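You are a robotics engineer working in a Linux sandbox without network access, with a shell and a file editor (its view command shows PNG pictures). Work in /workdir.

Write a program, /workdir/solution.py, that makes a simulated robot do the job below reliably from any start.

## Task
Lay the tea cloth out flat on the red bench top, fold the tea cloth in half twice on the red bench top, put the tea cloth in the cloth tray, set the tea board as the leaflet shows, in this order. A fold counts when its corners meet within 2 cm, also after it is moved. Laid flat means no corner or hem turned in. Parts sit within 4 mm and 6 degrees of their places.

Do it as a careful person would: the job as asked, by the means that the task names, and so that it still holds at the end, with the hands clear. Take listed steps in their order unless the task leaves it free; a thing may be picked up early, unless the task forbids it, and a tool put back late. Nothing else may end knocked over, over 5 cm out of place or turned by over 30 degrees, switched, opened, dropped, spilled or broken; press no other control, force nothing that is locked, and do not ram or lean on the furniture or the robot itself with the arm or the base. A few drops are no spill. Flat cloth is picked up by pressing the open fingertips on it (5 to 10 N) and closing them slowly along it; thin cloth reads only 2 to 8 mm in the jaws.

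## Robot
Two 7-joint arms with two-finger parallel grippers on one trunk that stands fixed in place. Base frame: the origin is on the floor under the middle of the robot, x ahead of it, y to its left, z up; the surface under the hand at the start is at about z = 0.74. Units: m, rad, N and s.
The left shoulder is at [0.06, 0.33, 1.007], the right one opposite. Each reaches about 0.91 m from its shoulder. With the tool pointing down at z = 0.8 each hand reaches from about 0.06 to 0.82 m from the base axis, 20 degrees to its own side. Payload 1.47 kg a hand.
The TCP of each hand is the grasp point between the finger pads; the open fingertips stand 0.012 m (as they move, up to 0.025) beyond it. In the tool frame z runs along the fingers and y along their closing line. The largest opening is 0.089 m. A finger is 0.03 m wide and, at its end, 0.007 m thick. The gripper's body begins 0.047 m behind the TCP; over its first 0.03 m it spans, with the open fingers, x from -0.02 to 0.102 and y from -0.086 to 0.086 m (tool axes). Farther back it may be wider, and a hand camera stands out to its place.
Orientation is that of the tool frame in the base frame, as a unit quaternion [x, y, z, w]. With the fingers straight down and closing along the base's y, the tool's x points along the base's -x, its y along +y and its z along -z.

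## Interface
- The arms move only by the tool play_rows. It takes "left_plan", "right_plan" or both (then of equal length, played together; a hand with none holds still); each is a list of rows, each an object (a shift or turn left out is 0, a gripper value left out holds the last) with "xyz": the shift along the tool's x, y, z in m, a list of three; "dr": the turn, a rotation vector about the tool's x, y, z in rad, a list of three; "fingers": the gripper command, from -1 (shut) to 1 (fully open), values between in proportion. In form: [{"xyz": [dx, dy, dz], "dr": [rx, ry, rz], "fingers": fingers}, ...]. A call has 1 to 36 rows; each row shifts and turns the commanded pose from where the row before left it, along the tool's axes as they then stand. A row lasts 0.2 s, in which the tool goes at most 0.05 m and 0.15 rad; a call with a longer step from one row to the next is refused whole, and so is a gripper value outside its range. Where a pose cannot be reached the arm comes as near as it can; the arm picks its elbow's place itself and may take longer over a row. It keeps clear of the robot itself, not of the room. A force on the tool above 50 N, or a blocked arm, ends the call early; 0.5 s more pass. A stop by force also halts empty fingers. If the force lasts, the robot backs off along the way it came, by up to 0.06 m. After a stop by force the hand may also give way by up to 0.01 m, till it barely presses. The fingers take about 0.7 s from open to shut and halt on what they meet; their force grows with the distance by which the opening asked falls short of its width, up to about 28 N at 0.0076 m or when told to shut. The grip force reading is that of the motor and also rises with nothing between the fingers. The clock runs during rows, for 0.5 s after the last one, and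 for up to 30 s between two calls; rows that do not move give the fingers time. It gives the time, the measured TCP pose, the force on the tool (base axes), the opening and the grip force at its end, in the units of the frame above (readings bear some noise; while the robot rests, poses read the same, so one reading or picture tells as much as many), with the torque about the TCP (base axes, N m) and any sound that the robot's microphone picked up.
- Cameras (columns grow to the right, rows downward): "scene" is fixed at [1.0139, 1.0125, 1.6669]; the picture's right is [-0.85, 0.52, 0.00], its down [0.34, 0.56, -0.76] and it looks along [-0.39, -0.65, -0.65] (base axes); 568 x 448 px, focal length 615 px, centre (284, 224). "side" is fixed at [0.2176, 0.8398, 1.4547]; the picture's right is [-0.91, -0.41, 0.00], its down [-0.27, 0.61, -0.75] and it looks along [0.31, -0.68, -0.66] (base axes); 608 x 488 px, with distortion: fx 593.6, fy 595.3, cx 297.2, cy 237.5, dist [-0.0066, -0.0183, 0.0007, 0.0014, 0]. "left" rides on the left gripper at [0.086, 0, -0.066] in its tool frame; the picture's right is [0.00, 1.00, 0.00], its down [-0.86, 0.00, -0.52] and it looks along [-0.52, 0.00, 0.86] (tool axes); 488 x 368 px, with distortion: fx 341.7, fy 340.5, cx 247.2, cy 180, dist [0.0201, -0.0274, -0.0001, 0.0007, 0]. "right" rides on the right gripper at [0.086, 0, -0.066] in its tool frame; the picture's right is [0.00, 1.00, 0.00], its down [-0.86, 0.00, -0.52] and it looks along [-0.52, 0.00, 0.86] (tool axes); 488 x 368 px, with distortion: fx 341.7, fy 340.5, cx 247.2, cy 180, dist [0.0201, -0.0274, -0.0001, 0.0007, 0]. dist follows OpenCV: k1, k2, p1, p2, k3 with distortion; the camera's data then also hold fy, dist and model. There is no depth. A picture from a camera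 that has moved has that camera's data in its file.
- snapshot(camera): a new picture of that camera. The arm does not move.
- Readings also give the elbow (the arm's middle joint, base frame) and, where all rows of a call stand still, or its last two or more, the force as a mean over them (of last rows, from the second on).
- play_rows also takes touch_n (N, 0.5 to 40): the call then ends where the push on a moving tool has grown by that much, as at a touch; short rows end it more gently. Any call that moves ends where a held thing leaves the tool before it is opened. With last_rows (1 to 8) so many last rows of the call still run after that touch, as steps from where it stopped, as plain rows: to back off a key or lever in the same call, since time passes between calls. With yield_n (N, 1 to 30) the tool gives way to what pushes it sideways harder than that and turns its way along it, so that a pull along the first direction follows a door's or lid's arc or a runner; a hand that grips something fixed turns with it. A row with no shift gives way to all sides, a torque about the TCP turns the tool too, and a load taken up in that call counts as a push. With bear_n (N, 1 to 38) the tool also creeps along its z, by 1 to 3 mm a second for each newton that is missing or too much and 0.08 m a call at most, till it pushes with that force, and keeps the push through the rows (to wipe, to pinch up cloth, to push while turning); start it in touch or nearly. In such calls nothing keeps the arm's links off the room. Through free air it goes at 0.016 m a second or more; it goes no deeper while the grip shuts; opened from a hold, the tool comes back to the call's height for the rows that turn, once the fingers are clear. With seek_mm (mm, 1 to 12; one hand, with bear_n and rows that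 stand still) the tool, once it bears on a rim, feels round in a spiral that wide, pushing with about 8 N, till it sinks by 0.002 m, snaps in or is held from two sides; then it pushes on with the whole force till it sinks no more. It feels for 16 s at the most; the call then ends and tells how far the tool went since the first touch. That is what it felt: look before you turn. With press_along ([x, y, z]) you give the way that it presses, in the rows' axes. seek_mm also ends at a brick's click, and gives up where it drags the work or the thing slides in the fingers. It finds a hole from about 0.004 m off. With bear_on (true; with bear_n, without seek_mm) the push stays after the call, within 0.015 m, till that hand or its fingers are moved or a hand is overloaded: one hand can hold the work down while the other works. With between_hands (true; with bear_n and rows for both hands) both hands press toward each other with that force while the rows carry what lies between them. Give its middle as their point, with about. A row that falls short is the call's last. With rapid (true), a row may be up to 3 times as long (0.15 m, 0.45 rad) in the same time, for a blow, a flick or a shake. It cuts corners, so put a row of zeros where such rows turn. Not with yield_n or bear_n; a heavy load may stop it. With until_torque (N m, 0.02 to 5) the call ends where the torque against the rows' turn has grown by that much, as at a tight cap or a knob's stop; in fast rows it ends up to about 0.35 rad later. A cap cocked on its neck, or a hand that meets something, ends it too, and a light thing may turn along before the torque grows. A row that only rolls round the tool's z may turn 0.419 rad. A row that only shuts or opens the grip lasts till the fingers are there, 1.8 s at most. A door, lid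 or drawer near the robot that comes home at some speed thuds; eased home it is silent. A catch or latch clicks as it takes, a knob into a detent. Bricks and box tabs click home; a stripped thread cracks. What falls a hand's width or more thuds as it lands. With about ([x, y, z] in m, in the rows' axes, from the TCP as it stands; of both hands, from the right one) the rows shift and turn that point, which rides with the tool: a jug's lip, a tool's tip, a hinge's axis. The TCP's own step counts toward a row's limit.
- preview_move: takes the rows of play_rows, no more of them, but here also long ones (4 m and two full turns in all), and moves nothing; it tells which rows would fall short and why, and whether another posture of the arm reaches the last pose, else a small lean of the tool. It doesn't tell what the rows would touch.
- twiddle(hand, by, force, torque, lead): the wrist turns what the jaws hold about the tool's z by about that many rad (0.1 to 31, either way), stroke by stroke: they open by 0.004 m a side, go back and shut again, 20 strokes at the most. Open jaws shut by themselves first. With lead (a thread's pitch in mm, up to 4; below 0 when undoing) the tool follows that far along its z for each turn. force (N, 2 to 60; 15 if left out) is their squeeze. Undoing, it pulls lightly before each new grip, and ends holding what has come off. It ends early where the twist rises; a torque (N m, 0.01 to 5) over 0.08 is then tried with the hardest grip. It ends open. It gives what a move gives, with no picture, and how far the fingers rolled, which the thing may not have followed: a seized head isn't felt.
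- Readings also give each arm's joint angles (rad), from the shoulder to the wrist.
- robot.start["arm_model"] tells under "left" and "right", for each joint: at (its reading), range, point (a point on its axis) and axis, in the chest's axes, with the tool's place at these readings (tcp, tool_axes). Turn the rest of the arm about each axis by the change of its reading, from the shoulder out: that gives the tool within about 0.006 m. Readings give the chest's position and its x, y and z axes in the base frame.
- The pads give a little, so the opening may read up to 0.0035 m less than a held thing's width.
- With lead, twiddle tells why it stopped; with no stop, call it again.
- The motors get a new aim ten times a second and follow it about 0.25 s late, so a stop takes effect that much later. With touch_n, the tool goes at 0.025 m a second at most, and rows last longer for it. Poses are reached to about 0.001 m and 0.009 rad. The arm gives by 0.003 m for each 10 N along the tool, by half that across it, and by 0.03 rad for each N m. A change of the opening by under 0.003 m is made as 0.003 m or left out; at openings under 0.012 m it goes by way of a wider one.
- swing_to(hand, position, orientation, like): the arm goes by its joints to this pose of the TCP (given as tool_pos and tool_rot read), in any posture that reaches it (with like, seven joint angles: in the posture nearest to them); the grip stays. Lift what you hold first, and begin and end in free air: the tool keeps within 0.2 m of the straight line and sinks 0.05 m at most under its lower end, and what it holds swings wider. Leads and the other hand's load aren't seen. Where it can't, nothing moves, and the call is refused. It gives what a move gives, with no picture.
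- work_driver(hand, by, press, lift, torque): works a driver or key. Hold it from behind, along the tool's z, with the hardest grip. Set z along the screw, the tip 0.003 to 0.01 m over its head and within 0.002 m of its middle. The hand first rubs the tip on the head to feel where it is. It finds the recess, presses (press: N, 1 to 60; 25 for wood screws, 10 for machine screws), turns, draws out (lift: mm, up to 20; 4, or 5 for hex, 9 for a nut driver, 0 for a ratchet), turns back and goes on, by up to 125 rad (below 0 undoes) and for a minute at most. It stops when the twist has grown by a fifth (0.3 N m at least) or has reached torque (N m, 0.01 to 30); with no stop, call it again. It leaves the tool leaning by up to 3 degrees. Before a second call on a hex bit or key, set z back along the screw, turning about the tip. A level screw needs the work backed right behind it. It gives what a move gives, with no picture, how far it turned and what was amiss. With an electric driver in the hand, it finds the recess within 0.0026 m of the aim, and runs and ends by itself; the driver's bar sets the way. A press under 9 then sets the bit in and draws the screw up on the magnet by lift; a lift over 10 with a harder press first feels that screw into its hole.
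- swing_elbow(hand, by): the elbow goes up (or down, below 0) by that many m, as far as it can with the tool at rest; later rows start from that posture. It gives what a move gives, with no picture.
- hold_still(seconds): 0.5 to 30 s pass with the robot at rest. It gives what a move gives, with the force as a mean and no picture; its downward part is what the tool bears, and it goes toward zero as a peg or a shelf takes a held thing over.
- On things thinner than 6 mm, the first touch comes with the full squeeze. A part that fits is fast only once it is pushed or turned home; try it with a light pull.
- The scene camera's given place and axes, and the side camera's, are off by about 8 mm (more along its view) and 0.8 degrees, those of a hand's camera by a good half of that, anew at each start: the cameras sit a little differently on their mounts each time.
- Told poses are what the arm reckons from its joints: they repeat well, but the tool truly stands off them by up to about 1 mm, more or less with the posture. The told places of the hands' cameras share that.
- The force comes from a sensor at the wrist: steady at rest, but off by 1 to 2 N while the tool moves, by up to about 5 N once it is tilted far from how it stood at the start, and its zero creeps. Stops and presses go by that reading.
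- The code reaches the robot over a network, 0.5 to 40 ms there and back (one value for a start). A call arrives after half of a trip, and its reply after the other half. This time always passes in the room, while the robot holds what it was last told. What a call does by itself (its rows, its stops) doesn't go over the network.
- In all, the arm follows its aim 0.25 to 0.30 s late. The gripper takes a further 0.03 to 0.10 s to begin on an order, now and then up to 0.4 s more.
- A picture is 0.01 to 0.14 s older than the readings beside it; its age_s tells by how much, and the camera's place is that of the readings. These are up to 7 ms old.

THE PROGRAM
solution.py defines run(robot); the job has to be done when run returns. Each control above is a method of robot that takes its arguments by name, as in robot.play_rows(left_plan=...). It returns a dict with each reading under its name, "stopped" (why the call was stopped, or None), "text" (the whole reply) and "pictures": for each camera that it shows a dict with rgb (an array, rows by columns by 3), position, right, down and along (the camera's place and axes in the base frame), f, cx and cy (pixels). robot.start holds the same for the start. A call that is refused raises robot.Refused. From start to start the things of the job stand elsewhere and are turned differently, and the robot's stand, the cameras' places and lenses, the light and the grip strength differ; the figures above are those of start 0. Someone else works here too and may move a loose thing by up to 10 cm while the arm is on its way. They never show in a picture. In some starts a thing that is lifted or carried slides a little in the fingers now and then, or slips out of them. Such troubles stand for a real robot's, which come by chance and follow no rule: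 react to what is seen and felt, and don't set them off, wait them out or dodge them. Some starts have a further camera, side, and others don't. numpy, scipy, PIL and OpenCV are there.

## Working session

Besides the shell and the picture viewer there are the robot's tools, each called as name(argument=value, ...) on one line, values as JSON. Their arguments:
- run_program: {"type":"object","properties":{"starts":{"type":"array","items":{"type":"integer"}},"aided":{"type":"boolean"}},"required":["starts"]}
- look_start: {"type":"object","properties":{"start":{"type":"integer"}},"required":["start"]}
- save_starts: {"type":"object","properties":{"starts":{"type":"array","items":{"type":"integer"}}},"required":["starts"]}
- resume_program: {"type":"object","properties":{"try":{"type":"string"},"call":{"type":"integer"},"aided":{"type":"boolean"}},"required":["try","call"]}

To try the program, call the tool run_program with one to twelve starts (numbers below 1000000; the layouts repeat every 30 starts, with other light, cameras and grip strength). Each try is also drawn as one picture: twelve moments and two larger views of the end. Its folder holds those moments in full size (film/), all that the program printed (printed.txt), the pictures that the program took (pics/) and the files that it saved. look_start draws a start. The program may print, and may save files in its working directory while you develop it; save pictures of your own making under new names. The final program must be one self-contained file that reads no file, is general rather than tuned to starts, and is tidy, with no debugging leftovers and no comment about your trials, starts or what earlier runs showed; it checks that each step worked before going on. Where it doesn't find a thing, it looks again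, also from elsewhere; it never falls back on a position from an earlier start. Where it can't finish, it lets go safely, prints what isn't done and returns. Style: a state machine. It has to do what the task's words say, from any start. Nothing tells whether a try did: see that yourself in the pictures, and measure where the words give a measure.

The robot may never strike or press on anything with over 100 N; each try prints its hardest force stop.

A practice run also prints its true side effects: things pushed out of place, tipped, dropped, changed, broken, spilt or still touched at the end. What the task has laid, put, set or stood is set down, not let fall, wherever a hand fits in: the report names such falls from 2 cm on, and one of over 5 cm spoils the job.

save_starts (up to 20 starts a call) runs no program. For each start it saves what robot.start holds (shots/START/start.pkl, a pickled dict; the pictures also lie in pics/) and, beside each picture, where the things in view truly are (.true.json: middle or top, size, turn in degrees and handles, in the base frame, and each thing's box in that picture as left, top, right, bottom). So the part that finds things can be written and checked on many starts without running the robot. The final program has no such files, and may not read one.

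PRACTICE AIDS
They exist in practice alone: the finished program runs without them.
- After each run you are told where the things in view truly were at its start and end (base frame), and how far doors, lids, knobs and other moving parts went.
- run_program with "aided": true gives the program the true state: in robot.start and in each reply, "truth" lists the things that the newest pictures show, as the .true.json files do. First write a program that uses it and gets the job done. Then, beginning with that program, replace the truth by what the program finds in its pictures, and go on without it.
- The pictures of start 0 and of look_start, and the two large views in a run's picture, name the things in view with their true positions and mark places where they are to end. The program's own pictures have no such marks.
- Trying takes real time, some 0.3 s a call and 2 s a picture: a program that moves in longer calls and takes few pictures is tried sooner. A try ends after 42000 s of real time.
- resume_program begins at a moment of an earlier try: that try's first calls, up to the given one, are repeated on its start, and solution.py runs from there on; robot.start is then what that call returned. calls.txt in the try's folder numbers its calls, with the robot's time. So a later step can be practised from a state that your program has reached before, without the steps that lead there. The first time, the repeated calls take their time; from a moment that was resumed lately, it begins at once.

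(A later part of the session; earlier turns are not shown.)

```bash
cd /workdir; cat dev/m_job.py
```

```text
class Job:
    """The state machine. Each state is a method that returns the name of the next one."""

    STEPS = ("lay the cloth flat", "fold the cloth twice", "put the cloth in the tray", "set the tea board")
    STATES = {  # how often a state may be entered, and the state that follows if it goes wrong
        "wake": (3, "wake"), "clear": (30, "survey"), "survey": (20, "survey"), "shift_heap": (4, "survey"),
        "judge": (250, "survey"), "slide_heap": (30, "judge"), "draw_hem": (40, "judge"), "lay_anew": (40, "judge"),
        "tow": (70, "judge"), "scrape": (50, "judge"), "smooth": (50, "judge"), "shake_out": (16, "judge"),
        "fold": (7, "judge"), "stow": (9, "survey"), "judge_tray": (10, "survey"), "set_board": (50, "survey")}
    MEANS = {  # from how large a share of the cloth on which means are tried in turn, while none gets it further
        0.8: "smooth scrape smooth scrape smooth scrape smooth scrape smooth lay_anew " * 3,
        0.6: "lay_anew scrape tow lay_anew scrape tow lay_anew draw_hem lay_anew",
        0.0: "lay_anew draw_hem lay_anew draw_hem lay_anew draw_hem lay_anew"}

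    def __init__(self, robot):
        self.arms = Arms(robot)
        self.bench = Bench(self.arms)
        self.parts = Parts(self.arms, self.bench)
        self.spreader = Spreader(self.arms, self.bench)
        self.folder = Folder(self.arms, self.bench)
        self.done, self.tries = 0, Counter()
        self.cloth_at = self.sight = None
        self.start_afresh(0.0)

    def start_afresh(self, share):
        """Forgets which means were tried, as the cloth lies in a new way."""
        self.best_share, self.lately, self.towed = share, Counter(), []
        if share < 0.6:
            self.trailed = []

    def work(self):
        state = "wake"
        state = dbg(restore, self, state)
        while state:
            dbg(enter, self, state)
            most, fallback = self.STATES[state]
            self.tries[state] += 1
            self.lately[state] += 1
            if self.tries[state] > most:
                break
            try:
                state = getattr(self, state)()
            except (Trouble, ValueError, IndexError) as trouble:
                print("%s: %s" % (state, trouble))
                dbg(trouble_log, self, trouble)
                self.let_go()
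                state = fallback
        self.let_go()
        if self.done < len(self.STEPS):
            print("Not done: " + ", ".join(self.STEPS[self.done:]))

    def let_go(self):
        """Frees both hands and takes them to their places of rest."""
        for _ in range(3):
            try:
                if self.bench.zone is not None:
                    self.spreader.let_go()
                self.arms.park(HANDS)
                return
            except Trouble as trouble:
                dbg(log, "TROUBLE in let_go", trouble)
                print("letting go: %s" % trouble)
                self.arms.untangle()

    def wake(self):
        for hand in HANDS:
            self.arms.swing(hand, HOME[hand])
        self.bench.survey()
        self.bench.calibrate()
        self.bench.choose_zone()
        dbg(log, "zone", self.bench.zone, "near", self.bench.near, "far", self.bench.far, "parts", len(self.bench.loose))
        return "clear"

    def survey(self):
        self.bench.survey()
        return "set_board" if self.done >= 3 else "clear"

    def clear(self):
        """Moves one part out of the way of the cloth."""
        bench, folded = self.bench, self.done == 2

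        def cost(places):
            hindrance = bench.hindrance(places, folded, 0.012)
            return (norm(places - part.at) + 0.4 * (reach("left", places) > 0.68) + 9 * (bench.tray.distance(places) < 0.1)
                    + np.where(hindrance < bench.hindrance(part.at, folded) - 0.5, 10 * hindrance, np.inf))

        blocking = sorted((part for part in bench.loose if bench.hindrance(part.at, folded) > folded), key=lambda part: bench.hindrance(part.at, folded))
        for part in blocking:
            if self.parts.move_aside(part, cost):
                return "clear"
        for hand in HANDS:
            self.parts.retire(hand)
        self.cloth_at = bench.heap_middle()
        if self.cloth_at is None:
            return "judge_tray"
        bench.clutter &= ~bench.heap
        hidden = len(bench.loose) < len(SEATS) and not self.tries["judge"] and not self.tries["shift_heap"]
        stuck = not folded and self.tries["shift_heap"] < 3 and any(bench.off_zone(part.at) < -0.04 for part in blocking)
        return "shift_heap" if hidden or stuck else "judge"

    def shift_heap(self):
        """Takes the cloth off parts that it hides or hems in."""
        sight = self.spreader.look("left", self.cloth_at, 0.45)
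        self.arms.park(["left"])
        self.spreader.shift_heap(sight)
        return "survey"

    def judge(self):
        """Looks how the cloth lies, and picks the means to get it flat."""
        sight = self.sight = self.spreader.look("left", self.cloth_at, 0.53)
        self.arms.park(["left"])
        self.cloth_at, share = sight.centre, sight.open_share()
        if sight.is_stack():
            return "stow" if self.done == 2 else "shake_out"
        if not self.best_share - 0.2 < share < self.best_share + 0.03:
            self.start_afresh(share)
        if norm(sight.centre - self.cloth_place()) > (0.045 if share < 0.33 else 0.15 if share < 0.6 else 0.105) and self.lately["slide_heap"] < 2:
            return "slide_heap"
        self.done = int(sight.is_flat())
        if self.done:
            return "fold" if share > 0.99 or self.lately["smooth"] > 1 else "smooth"
        sharp = share > 0.8 and sight.cuts.max() < BLUNT and self.lately["smooth"] < 2
        barred = {"smooth": sight.cuts.max() > 0.07, "scrape": sharp or not sight.tucks([]),
                  "lay_anew": not self.spreader.hem_grips(sight)}
        due = Counter()
        for state in next(means for least, means in self.MEANS.items() if share > least).split():
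            due[state] += 1
            if self.lately[state] < due[state] and not barred.get(state):
                return state
        return "shake_out"

    def cloth_place(self):
        """Where the cloth should lie: a heap to one side, so that there is room to draw it out."""
        return self.bench.zone + np.array([-0.01, 0.08]) * (self.sight.open_share() < 0.33)

    def slide_heap(self):
        if self.spreader.slide_heap(self.sight, self.cloth_place()):
            self.cloth_at = self.bench.zone
        return "judge"

    def draw_hem(self):
        if self.spreader.draw_hem(self.sight, self.lately["draw_hem"] - 1):
            self.cloth_at = self.bench.zone
        return "judge"

    def tow(self):
        way = self.spreader.tow(self.sight, self.towed)
        if way is not None:
            self.towed.append(way)
            self.cloth_at = self.bench.zone
        return "judge"

    def scrape(self):
        self.cloth_at, self.trailed = self.bench.zone, []
        self.towed = self.spreader.scrape(self.sight, self.towed)
        return "judge"

    def shake_out(self):
        """Lifts the cloth by one spot, each time by another, and lays it down loosely for a new beginning."""
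        self.start_afresh(0.0)
        self.done, self.cloth_at = 0, self.sight.centre
        hand = self.spreader.take_up(self.sight, 2.4 * self.tries["shake_out"])
        self.cloth_at = self.bench.zone
        self.spreader.put_down(hand, self.bench.zone, 0.17)
        return "judge"

    def lay_anew(self):
        self.cloth_at = self.bench.zone
        options = self.spreader.hem_grips(self.sight, trailed=self.trailed)
        lay = options[0 if self.sight.open_share() > 0.75 else (self.lately["lay_anew"] - 1) % len(options)]
        self.trailed = self.trailed[-4:] + [lay]
        self.spreader.lay_anew(lay)
        turn = np.arccos(lay.trail) - lay.bearing
        self.trailed = [old._replace(bearing=old.bearing + turn) for old in self.trailed]
        return "judge"

    def smooth(self):
        self.spreader.smooth(self.sight)
        return "judge"

    def fold(self):
        self.start_afresh(0.0)
        self.cloth_at = self.folder.fold_second(self.folder.take_side(self.folder.fold_first(self.sight)))
        sight = self.folder.look("left", self.cloth_at, 0.35, 0.008)
        dbg(log, "notch %.3f" % sight.corner_gap(0))
        if not sight.is_folded(0, 0.0195):
            raise Trouble("the folds are not clean")
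        self.done = 2
        return "stow"

    def stow(self):
        """Draws the folded cloth into the tray, unless a part has to be moved out of its way first."""
        bench = self.bench
        bench.find_tray()
        sight = self.folder.look("left", self.cloth_at, 0.35, 0.008)
        self.cloth_at = sight.centre
        if not sight.is_stack():
            raise Trouble("the folds are not clean")
        tail, edge = sight.middles[np.argsort(sight.middles[:, 0])[[0, -1]]]
        bench.track = bench.tow_track(tail, angle_of(edge - tail), 10)
        if self.lately["stow"] == 1 and any(bench.off_track(part.at) < -0.02 for part in bench.loose):
            self.arms.park(["left"])
            return "survey"
        self.folder.stow(edge, *bench.track)
        return "judge_tray"

    def judge_tray(self):
        """Looks whether the cloth lies in the tray with its corners together; if not, it is taken out again."""
        self.bench.find_tray()
        tray = self.bench.tray
        sight = self.sight = self.folder.look("left", tray.centre, 0.35, 0.013, tray)
        self.arms.park(["left"])
        dbg(log, "notch %.3f" % sight.corner_gap(self.bench.track[1][-1]))
        if self.done < 2:
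            return "shake_out"
        self.done = 3 if sight.is_folded(self.bench.track[1][-1], 0.022) and tray.distance(sight.edge).max() < 0.008 else 0
        return "survey"

    def set_board(self):
        """Checks the board, and brings the next part of the leaflet nearer to it or sets it."""
        bench = self.bench
        view = self.parts.review_board()
        seat = next((seat for seat in SEATS if seat not in bench.seated), None)
        if seat is None:
            self.done = 4
            return None
        bench.loose = [part for part in bench.loose if not part.base]
        bench.loose += self.parts.strays(view, seat)
        parts = sorted((part for part in bench.loose if part.kind is seat.kind), key=lambda part: (-part.base, norm(part.at - bench.board.centre)))
        if not parts:
            raise Trouble("the %s is not in view" % seat.kind.name)
        if not self.parts.bring_near(parts[0], seat):
            self.parts.seat(parts[0], seat)
        return "set_board"
```

```bash
cd /workdir; sed -n 1,420p dev/m_cloth.py
```

```text
CLOTH_SIDE = 0.295
CHECK = 0.0297
FIRST_STRIPES = np.array([0.003, 0.025])  # how far from a hem the first stripe of the check may lie
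SHUT_TIP = tip_length(0.003)
PLEAT, SMALL_PLEAT = 0.055, 0.044
HEM_INSET = 0.014
BLUNT = 0.0105
TOW_RANGE = 0.085
SIDE_OPENING = 0.06
FLAP_TRACK = (  # in the second fold: how far the hand still has to go, its shift to the first fold, its height and its lean
    (0.18, 0, 0.05, 0.4), (0.13, 0, 0.05, 0.2), (0.06, 0, 0.042, 0.1), (0.015, 0.0015, 0.028, -0.1), (0, 0.0025, 0.018, -0.45))


def tips_at(hand, xy, height, yaw, lean=(0, 0)):
    """The pose with the shut fingertips at a height over a place of the bench."""
    return pose_at(hand, above(xy, height), yaw, lean, beyond=SHUT_TIP)


def splay(hand, way):
    """The lean about a line along which both hands work that keeps each arm on its own side."""
    return -0.25 * SIDE[hand] * way[0] * across(way)


def level_lean(hand, xy, yaw, lean):
    """A lean together with what a far place needs, made about the closing line so that both fingertips stay level."""
    outward = tips_at(hand, xy, 0, yaw, lean)[4:] - lean
    return heading(yaw) * np.clip(heading(yaw) @ lean + outward @ outward / (outward @ heading(yaw) + 1e-9), -0.6, 0.6)


def outline_of(mask, grid):
    """The edge of a region, anticlockwise, as points 2 mm apart."""
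    found = cv2.findContours(mask.astype(np.uint8), cv2.RETR_EXTERNAL, cv2.CHAIN_APPROX_NONE)[0]
    edge = max(found, key=len)[:, 0, ::-1].astype(float)
    edge = grid.low + grid.cell * ndimage.gaussian_filter1d(edge, 1.5, axis=0, mode="wrap")
    edge = np.vstack([edge, edge[:1]])
    run = np.r_[0, np.cumsum(norm(np.diff(edge, axis=0)))]
    even = np.arange(0, run[-1], 0.002)
    edge = np.c_[np.interp(even, run, edge[:, 0]), np.interp(even, run, edge[:, 1])]
    return edge if cv2.contourArea(edge.astype(np.float32), True) > 0 else edge[::-1]


def fit_line(points):
    way = np.linalg.svd(points - points.mean(0), full_matrices=False)[2][0]
    return points.mean(0), way * np.sign(way @ (points[-1] - points[0]) + 1e-12)


def crossing(first, second):
    (p, e), (q, f) = first, second
    return p + e * np.linalg.solve(np.c_[e, -f], q - p)[0]


Hem = namedtuple("Hem", "way length")
Corner = namedtuple("Corner", "at hems skew index")
Lay = namedtuple("Lay", "grips pleat trail bearing")  # the pinches at a hem, which way along x the cloth is to trail, and which of its sides
Tuck = namedtuple("Tuck", "at outward depth")  # the middle of an edge that is turned under, the way that it faces, and how far it goes under


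def bend_of(edge, span):
    """How far an outline turns at each point, over so many points to either side."""
    return np.angle(((np.roll(edge, -span, 0) - edge) @ [1, 1j]) / ((edge - np.roll(edge, span, 0)) @ [1, 1j]))


def peaks_of(bend, least):
    return np.flatnonzero((bend == ndimage.maximum_filter1d(bend, 15, mode="wrap")) & (bend > least))


def corners_of(edge):
    """The corners of an outline, with the straight edges that leave them."""
    corners = []
    for i in peaks_of(bend_of(edge, 9), 0.84):
        lines, hems = [], []
        for way in (1, -1):
            points = edge[(i + way * np.arange(160)) % len(edge)]
            count = 10
            while count < 159:
                sag = (points[3:count + 1] - points[3]) @ across(unit(points[count + 1] - points[3]))
                if abs(sag).max() > 0.003 + 0.00005 * count:
                    break
                count += 1
            lines.append(fit_line(points[3:min(count, 36)]))
            hems.append(Hem(lines[-1][1], count * 0.002))
        angle = np.arccos(np.clip(hems[0].way @ hems[1].way, -1, 1))
        if 0.5 < angle < 2.3:
            tip = crossing(*lines)
            corners.append(Corner(tip if norm(tip - edge[i]) < 0.008 else edge[i], hems, abs(angle - PI / 2), i))
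    return corners


def quad_of(edge):
    """The four corners that the straight sides of a roughly rectangular outline make."""
    box = cv2.boxPoints(cv2.minAreaRect((edge * 1000).astype(np.float32))) / 1000
    lines = []
    for p, q in zip(box, np.roll(box, -1, 0)):
        along, off = (edge - p) @ unit(q - p) / norm(q - p), abs((edge - p) @ across(unit(q - p)))
        points = edge[(along > 0.1) & (along < 0.9) & (off < 0.03)]
        lines.append(fit_line(points if len(points) >= 10 else np.array([p, q])))
    return np.array([crossing(lines[i - 1], lines[i]) for i in range(4)])


def cloth_cells(view, grid, level):
    image, shown = view.plan(grid, BENCH_Z + level, view.tints())
    mask = shown & (image[..., 0] > 0.3) & (image[..., 1] > -0.17) & (image[..., 2] > -0.9)
    return ndimage.binary_opening(ndimage.binary_closing(mask, iterations=2))


def inward_of(edge, span):
    """The way into a region at each point of its outline."""
    ways = np.roll(edge, -span, 0) - np.roll(edge, span, 0)
    return ways[:, ::-1] * [-1, 1] / norm(ways)[:, None]


def beat_along(edge, light, grid):
    """For each point of an outline, how well the check repeats along it: well at a hem, badly at a fold on the bias."""
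    rows = grid.sample(light, edge[:, None] + np.arange(0.004, 0.021, 0.004)[:, None] * inward_of(edge, 5)[:, None])
    rows -= ndimage.gaussian_filter1d(rows, 7, axis=0, mode="wrap")
    wave = rows.mean(1) * np.exp(2j * PI * 0.002 * np.arange(len(edge)) / CHECK)
    real, imaginary, power = ndimage.gaussian_filter1d([wave.real, wave.imag, (rows ** 2).mean(1)], 10, mode="wrap")
    return 2 * (real ** 2 + imaginary ** 2) / (power + 1e-9)


def stripes_from(edge, light, grid):
    """For each point of an outline, the strength and phase of the stripes that run beside it, as a complex number."""
    depths = np.arange(0.003, 0.003 + CHECK, 0.001)
    rows = grid.sample(light, edge[:, None] + depths[:, None] * inward_of(edge, 9)[:, None])
    rows = rows.mean(1, keepdims=True) - rows
    return (rows * np.exp(2j * PI * depths / CHECK)).mean(1) / (rows.std(1) + 1e-9)


def weave_of(points, light):
    """The bearing of the check's stripes, within a quarter turn."""
    bearings = np.radians(np.arange(180))
    waves = np.exp(2j * PI / CHECK * points @ [np.cos(bearings), np.sin(bearings)])
    return bearings[abs((light - light.mean()) @ waves).reshape(2, -1).sum(0).argmax()]


class Sight:
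    """The cloth as it lies in a picture."""

    def __init__(self, view, grid, allowed, level):
        image, shown = view.plan(grid, BENCH_Z + level)
        mask = largest(ndimage.binary_fill_holes(cloth_cells(view, grid, level) & allowed))
        self.area = mask.sum() * grid.cell ** 2
        if self.area < 0.004:
            raise Trouble("the cloth is not in view")
        self.edge = outline_of(mask, grid)
        light = np.log(image[..., 0] + np.float32(10))
        self.beat, self.stripes = beat_along(self.edge, light, grid), stripes_from(self.edge, light, grid)
        self.centre = grid.points()[mask].mean(0)
        self.weave = weave_of(grid.points()[mask][::3], light[mask][::3])
        depth = ndimage.distance_transform_edt(mask)
        self.core = grid.points()[depth > 0.8 * depth.max()]
        self.inner = grid.points()[depth > min(0.028 / grid.cell, 0.8 * depth.max())]
        room = ndimage.distance_transform_edt(shown & allowed) * grid.cell
        self.corners = [c for c in corners_of(self.edge) if grid.sample(room, c.at) > 0.004]
        self.quad = quad_of(self.edge)
        self.sides = norm(self.quad - np.roll(self.quad, 1, 0))
        self.middles = (self.quad + np.roll(self.quad, 1, 0)) / 2
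        self.tips, self.cuts = map(np.array, zip(*[self.corner_near(i) for i in range(4)]))

    def corner_near(self, i):
        """Where the hems at a corner of the quad meet, and how far short of that the cloth ends."""
        corner = self.quad[i]
        out = unit(unit(corner - self.quad[i - 1]) + unit(corner - self.quad[i - 3]))
        at = np.argmax(self.edge @ out)
        lines = [fit_line(self.edge[(at + way * np.arange(14, 34)) % len(self.edge)]) for way in (1, -1)]
        if abs(lines[0][1] @ lines[1][1]) > 0.6:
            return corner, max((corner - self.edge[at]) @ out, 0.02)
        tip = crossing(*lines)
        return tip, max((tip - self.edge[at]) @ out, (corner - self.edge[at]) @ out - 0.003)

    def dent(self):
        """How far the outline falls back from the quad, away from its corners."""
        inward = np.array([(self.edge - p) @ across(unit(q - p)) for p, q in zip(self.quad, np.roll(self.quad, -1, 0))])
        return abs(inward).min(0)[norm(self.edge[:, None] - self.quad).min(1) > 0.02].max()

    def open_share(self):
        return self.area / CLOTH_SIDE ** 2

    def blunt_towards(self, way):
        """How much more is missing at the corners on the side that a way points to than at the others."""
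        return np.sign((self.quad - self.centre) @ way) @ np.clip(self.cuts - 0.007, 0, 0.03)

    def hem_fit(self, way):
        """How well the stripes fit a hem on the side that a way points to."""
        side = ((self.edge - self.centre) @ way > 0) & (abs((self.edge - self.centre) @ across(way)) < 0.09)
        return (self.stripes[side].mean() * np.exp(-2j * PI * FIRST_STRIPES / CHECK)).real.max()

    def short_towards(self, way):
        """How short the cloth is along a way, weighted by how likely it is turned under on that side."""
        doubt = np.clip(0.7 + 4 * (self.hem_fit(-way) - self.hem_fit(way)), -0.5, 1.3)
        return doubt * np.clip(CLOTH_SIDE - 0.012 - np.ptp(self.edge @ way), 0, 0.03)

    def corner_gap(self, bearing):
        """How far apart the corners of the folded cloth show in its outline, if its first fold faces about this way."""
        ways = self.middles - np.roll(self.middles, 2, 0)
        way = unit(ways[np.argmax(ways @ heading(bearing))])
        tips = [self.edge[np.argmax(self.edge @ (left * across(way) - back * way))] for left, back in ((1, 0.3), (0.3, 1))]
        return norm(tips[0] - tips[1])

    def is_flat(self):
        return self.open_share() > 0.97 and self.sides.min() > 0.285 and self.cuts.max() < BLUNT and self.dent() < 0.008

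    def is_stack(self):
        return 0.12 < self.sides.min() and self.sides.max() < 0.175 and self.dent() < 0.02

    def is_folded(self, bearing, most):
        return self.is_stack() and np.ptp(self.sides) < 0.017 and self.dent() < 0.01 and self.corner_gap(bearing) < most

    def stretches(self):
        """Stretches of the outline that may be hems, as their likelihood and indices, the likeliest first."""
        edge, count = self.edge, len(self.edge)
        bend = bend_of(edge, 12).clip(0, 1.5)
        total = np.r_[0, np.cumsum(np.tile(self.beat - 0.22, 3))] * 0.002
        first, steps = np.mgrid[:count, 60:152]
        last = (first + steps) % count
        scores = total[first + steps] - total[first] + norm(edge[last] - edge[first]) - 0.002 * steps + 0.02 * (bend[first] + bend[last])
        while scores.max() > 0.06:
            best = np.unravel_index(scores.argmax(), scores.shape)
            yield scores[best], (first[best] + np.arange(steps[best] + 1)) % count
            scores[abs((first + steps / 2 - first[best] - steps[best] / 2 + count / 2) % count - count / 2) < 70] = 0

    def span_and_sag(self, path):
        """How far apart the ends of a stretch are, and how far its points lie inward of the line between them."""
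        points = self.edge[path] - self.edge[path[0]]
        return norm(points[-1]), points @ across(unit(points[-1]))

    def tucks(self, tried):
        """The edges at which the cloth is narrower than it should be, the worst first, and those last that face ways already tried."""
        hull = cv2.approxPolyDP(cv2.convexHull((1000 * self.edge).astype(np.float32)), 3.5, True)[:, 0] / 1000
        options = []
        for start, end in zip(hull, np.roll(hull, -1, 0)):
            outward = across(unit(end - start)) * np.sign(across(end - start) @ (start - self.centre))
            depth = CLOTH_SIDE * abs(turned(outward, -self.weave)).sum() - np.ptp(self.edge @ outward)
            if depth > 0.008 and norm(end - start) > 0.014:
                doubt = np.clip(1 + 3 * (self.hem_fit(-outward) - self.hem_fit(outward)), 0.5, 1.5) if norm(end - start) > 0.15 else 1
                repeats = sum(outward @ way > 0.85 for way in tried)
                options.append((min(depth, norm(end - start) / 2) * doubt / (1 + 3 * repeats), Tuck((start + end) / 2, outward, depth)))
        dbg(log, "tucks", [(round(1000 * w), round(angle_of(t.outward), 1), round(1000 * t.depth)) for w, t in options])
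        return [tuck for _, tuck in sorted(options, key=lambda option: -option[0])]

    def whole_hems(self):
        """The hems that lie nearly straight, anticlockwise: each end's place and the way along the hem from there."""
        hems = []
        for score, path in self.stretches():
            span, sag = self.span_and_sag(path)
            if score > 0.085 and span > 0.235 and abs(sag).max() < 0.033:
                lines = [(self.edge[own[0]], *fit_line(self.edge[own[5:38]])) for own in (path, path[::-1])]
                hems.append([(middle + way * (way @ (end - middle)), way) for end, middle, way in lines])
        return hems

    def straight_sides(self):
        """The same for the sides of the quad, as far as the outline keeps to them."""
        hems = []
        for start, end in zip(self.quad, np.roll(self.quad, -1, 0)):
            way = unit(end - start) * np.sign(across(end - start) @ (self.centre - start))
            runs = (self.edge[abs((self.edge - start) @ across(way)) < 0.009] - start) @ way
            if len(runs) and np.ptp(runs) > 0.21:
                ends = [self.edge[np.argmin(norm(self.edge - start - run * way))] for run in (runs.min() + 0.02, runs.max() - 0.02)]
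                hems.append([(ends[0] - 0.02 * way, way), (ends[1] + 0.02 * way, -way)])
        return hems

    def slack_hems(self):
        """Pairs of spots on the cloth that a slack hem may join, the likelier ones first. One spot is at the sharper end,
        the other well short of the rounder end, where the cloth may be rolled under."""
        count, bend, options = len(self.edge), bend_of(self.edge, 9), []
        spots = self.edge + 0.018 * inward_of(self.edge, 9)
        for first, last in permutations(peaks_of(bend, 0.75), 2):
            path = (first + np.arange((last - first) % count + 1)) % count
            span, sag = self.span_and_sag(path)
            if 70 < len(path) < 165 and span > 0.11:
                detour = 0.002 * len(path) - span + sag.min()
                score = 0.002 * self.beat[path].sum() - 3 * detour + 0.08 * bend[path].min() + 0.04 * (bend[first] + bend[last])
                options.append((score, spots[path[[0, -28] if bend[first] > bend[last] else [-1, 27]]]))
        return [pair for _, pair in sorted(options, key=lambda option: -option[0])]


def lay_track(length, drag):
    """How far a hand still has to go, and its height, as it lays down what hangs from it."""
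    arc = [(1.0, 1.0, 1.0), (0.66, 0.79, 0.5), (0.24, 0.39, 0.3), (0.06, 0.16, 0.2)]
    return ([(length + drag + 0.025, length + 0.025)]
            + [(length * far + drag * share, length * high) for far, high, share in arc] + [(0, 0.01)])


def scrape_track(far):
    """The same for a cloth whose end is let down over an edge so far away, and then drawn back across it."""
    return [(far - run, high) for run, high in ((-0.025, 0.31), (-0.025, 0.235), (0.07, 0.185), (0.17, 0.09), (0.215, 0.04), (far - 0.01, 0.03), (far, 0.01))]


class Cloth:
    """Looks at the cloth, pinches it and lets it go."""

    def __init__(self, arms, bench):
        self.arms, self.bench = arms, bench
        self.inward, self.missed = {}, False

    def look(self, hand, at, distance=0.5, level=0.002, within=None):
        grid = Grid(at - 0.3, at + 0.3, 0.0015)
        self.arms.move({hand: view_pose(above(at - [0.06 * distance, 0], 0), distance, PI, hand=hand)}, width=OPEN)
        view = self.arms.view(hand)
        sight = Sight(view, grid, within.distance(grid.points()) < 0.04 if within else self.bench.open_cells(grid), level)
        dbg(show_sight, self, view, sight, grid)
        return sight

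    def retire(self, hands):
        self.arms.shift(hands, [0, 0, 0.1])
        self.arms.park(hands)

    def lift_off(self, hands):
        """Takes hands off the cloth, slowly at first, and opens them in case it has caught between the fingers."""
        self.arms.nudge({hand: [np.array([0, 0, z]) for z in (0.0007,) * 5 + (0.01, 0.015)] for hand in hands})
        self.arms.grip(hands, 0.06)
        self.retire(hands)

    def holds(self, hand):
        return 0.0006 < self.arms.width(hand) < 0.012

    def let_go(self):
        """Lays down whatever hangs from the hands, and takes them away."""
        arms, zone = self.arms, self.bench.zone
        holders = [hand for hand in HANDS if self.holds(hand) and arms.tip(hand)[2] > BENCH_Z + 0.04]
        away = [hand for hand in HANDS if hand not in holders and norm(arms.pose(hand)[:3] - arms.rest[hand][:3]) > 0.03]
        for hand in away:
            arms.grip([hand], np.clip(arms.width(hand) + 0.02, 0.05, OPEN))
        for hand in sorted(away, key=lambda hand: -arms.pose(hand)[0]):
            arms.shift([hand], [0, 0, max(BENCH_Z + 0.16 - arms.pose(hand)[2], 0)], step=0.02, rapid=False)
            arms.park([hand])
        if holders:
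            arms.move({hand: [tips_at(hand, zone + [far, SIDE[hand] * 0.1], high, arms.pose(hand)[3])
                              for far, high in ((0.05, 0.3), (0.02, 0.15), (-0.1, 0.03))] for hand in holders}, step=0.03, rapid=False)
            arms.grip(holders, 0.05)
            arms.shift(holders, [0, 0, 0.05], step=0.02, rapid=False)
            self.retire(holders)

    def grip_yaw(self, hand, place, way, turn=None):
        """The yaw for jaws that close along a way; with a turn, they are to lay out the cloth afterwards."""
        ends = [] if turn is None else [self.bench.zone + [x, SIDE[hand] * 0.15] for x in (-0.15, 0.15)]
        changes = np.array([0] + [turn + easy_yaw(hand, place) - easy_yaw(hand, end) for end in ends])

        def cost(yaw):
            strain = abs(twist(hand, place, yaw) + changes).max()
            facing = heading(yaw + (turn or 0))
            distances, heights = self.bench.surroundings(place - 0.09 * heading(yaw))
            return (max(strain, 2.2) + 10 * max(strain - 2.8, 0) + max(facing[1] * SIDE[hand], 0) + 0.05 * facing[0]
                    + 100 * max(0.045 - distances[heights > 0.07].min(), 0))
        return min((angle_of(way) + PI / 2, angle_of(way) - PI / 2), key=cost)

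    def strain(self, places, yaws, splayed=False):
        """How hard it is for both hands to work at these places at once."""
        gap = min(arm_gap({hand: tips_at(hand, places[hand], z, yaws[hand], splayed * splay(hand, across(heading(yaws[hand])))) for hand in HANDS})
                  for z in (0, 0.12))
        return 10 * sum(max(reach(hand, places[hand]) - 0.66, 0) for hand in HANDS) + 100 * max(-0.003 - gap, 0)

    def pinch(self, grips, width, lead=1.0, lift=0.025, splayed=False):
        """Gathers a pleat. Each hand's grip is the place of its outer finger, the way to its inner
        finger and its yaw; with a lead of 1 the inner finger stays put, with 0 both move alike."""
        arms = self.arms
        ways = {}
        for hand, (place, inward, yaw) in grips.items():
            middle = place + inward * (width / 2 + 0.0035)
            lean = level_lean(hand, middle, yaw, splayed * splay(hand, inward))
            ways[hand] = [pose_at(hand, above(middle, z), yaw, lean, tip_length(width)) for z in (0.12, 0.035)]
        arms.move(ways, width=width)
        for hand in grips:
            arms.shift([hand], [0, 0, BENCH_Z - 0.008 - arms.tip(hand)[2]], step=0.005, touch_n=3)
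        self.inward.update({hand: rotation(arms.pose(hand)).T @ np.r_[grips[hand][1], 0] for hand in grips})
        self.slide_jaws(grips, np.r_[np.arange(width, 0.0125, -0.006), 0], lead, 9)
        arms.shift(grips, [0, 0, lift], step=0.0125, rapid=False)
        dbg(st, arms, "held", grips)
        if not all(self.holds(hand) for hand in grips):
            self.unpinch(grips, width, lead)
            raise Trouble("the pinch holds no cloth")

    def slide_jaws(self, hands, widths, lead, force):
        plans = {hand: [{}, {}] + [{"fingers": finger_command(new), "xyz": (self.inward[hand] * lead * (old - new) / 2).tolist()}
                                   for old, new in zip(widths, widths[1:])] + [{}] for hand in hands}
        self.arms.play(plans, bear_n=force)

    def unpinch(self, hands, width=PLEAT, lead=1.0, floor=0.002):
        """Presses the pleats down and draws them out again."""
        arms = self.arms
        arms.move({hand: arms.pose(hand) + [0, 0, BENCH_Z + floor - arms.tip(hand)[2], 0, 0, 0] for hand in hands}, step=0.01)
        self.slide_jaws(hands, np.r_[0.003, np.arange(0.012, width + 0.008, 0.006)], lead, 6)
        arms.shift(hands, [0, 0, 0.04], step=0.02, rapid=False)

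    def slip_off(self, hand, width, *then):
        """Opens a hand a little and draws it back along its fingers."""
        arms = self.arms
        arms.grip([hand], width)
        pose = arms.pose(hand)
        arms.move({hand: [pose - np.r_[0.033 * rotation(pose)[:, 2], 0, 0, 0], *then]}, step=0.02)


class Spreader(Cloth):
    """Gets the cloth to lie flat."""

    def take_up(self, sight, bearing):
        """Takes the cloth by the top of a heap, or else by a pleat on one side, and lifts it. Returns the hand."""
        arms = self.arms
        top, place = (points[np.argmax(points @ heading(bearing))] for points in (sight.core, sight.inner))
        hand = "left" if reach("left", place) < max(reach("right", place), 0.62) else "right"
        way = across(unit(place - SHOULDER[hand][:2]))
        yaw = self.grip_yaw(hand, place, way)
        if sight.open_share() < 0.6 and sight.dent() > 0.02:
            arms.move({hand: [tips_at(hand, top, z, yaw) for z in (0.13, 0.075)]}, width=0.04)
            arms.move({hand: tips_at(hand, top, 0.02, yaw)}, step=0.005, touch_n=2)
            arms.grip([hand], 0)
            dbg(st, arms, "ridge", [hand])
            if not self.holds(hand):
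                arms.grip([hand], 0.06)
        if not self.holds(hand):
            self.pinch({hand: (place - 0.025 * way, way, yaw)}, 0.043, 0)
        arms.move({hand: tips_at(hand, arms.tip(hand), 0.42, yaw)}, step=0.03)
        return hand

    def put_down(self, hand, place, spread):
        """Lets down what hangs from a hand, drawing it out by so much to either side of a place."""
        spots = [(place + [0, SIDE[hand] * spread * share], high) for share, high in ((-0.7, 0.42), (-0.7, 0.32), (0.2, 0.15), (1, 0.03))]
        self.arms.move({hand: [tips_at(hand, spot, high, easy_yaw(hand, place)) for spot, high in spots]}, step=0.03)
        self.arms.grip([hand], 0.05)
        self.lift_off([hand])
```

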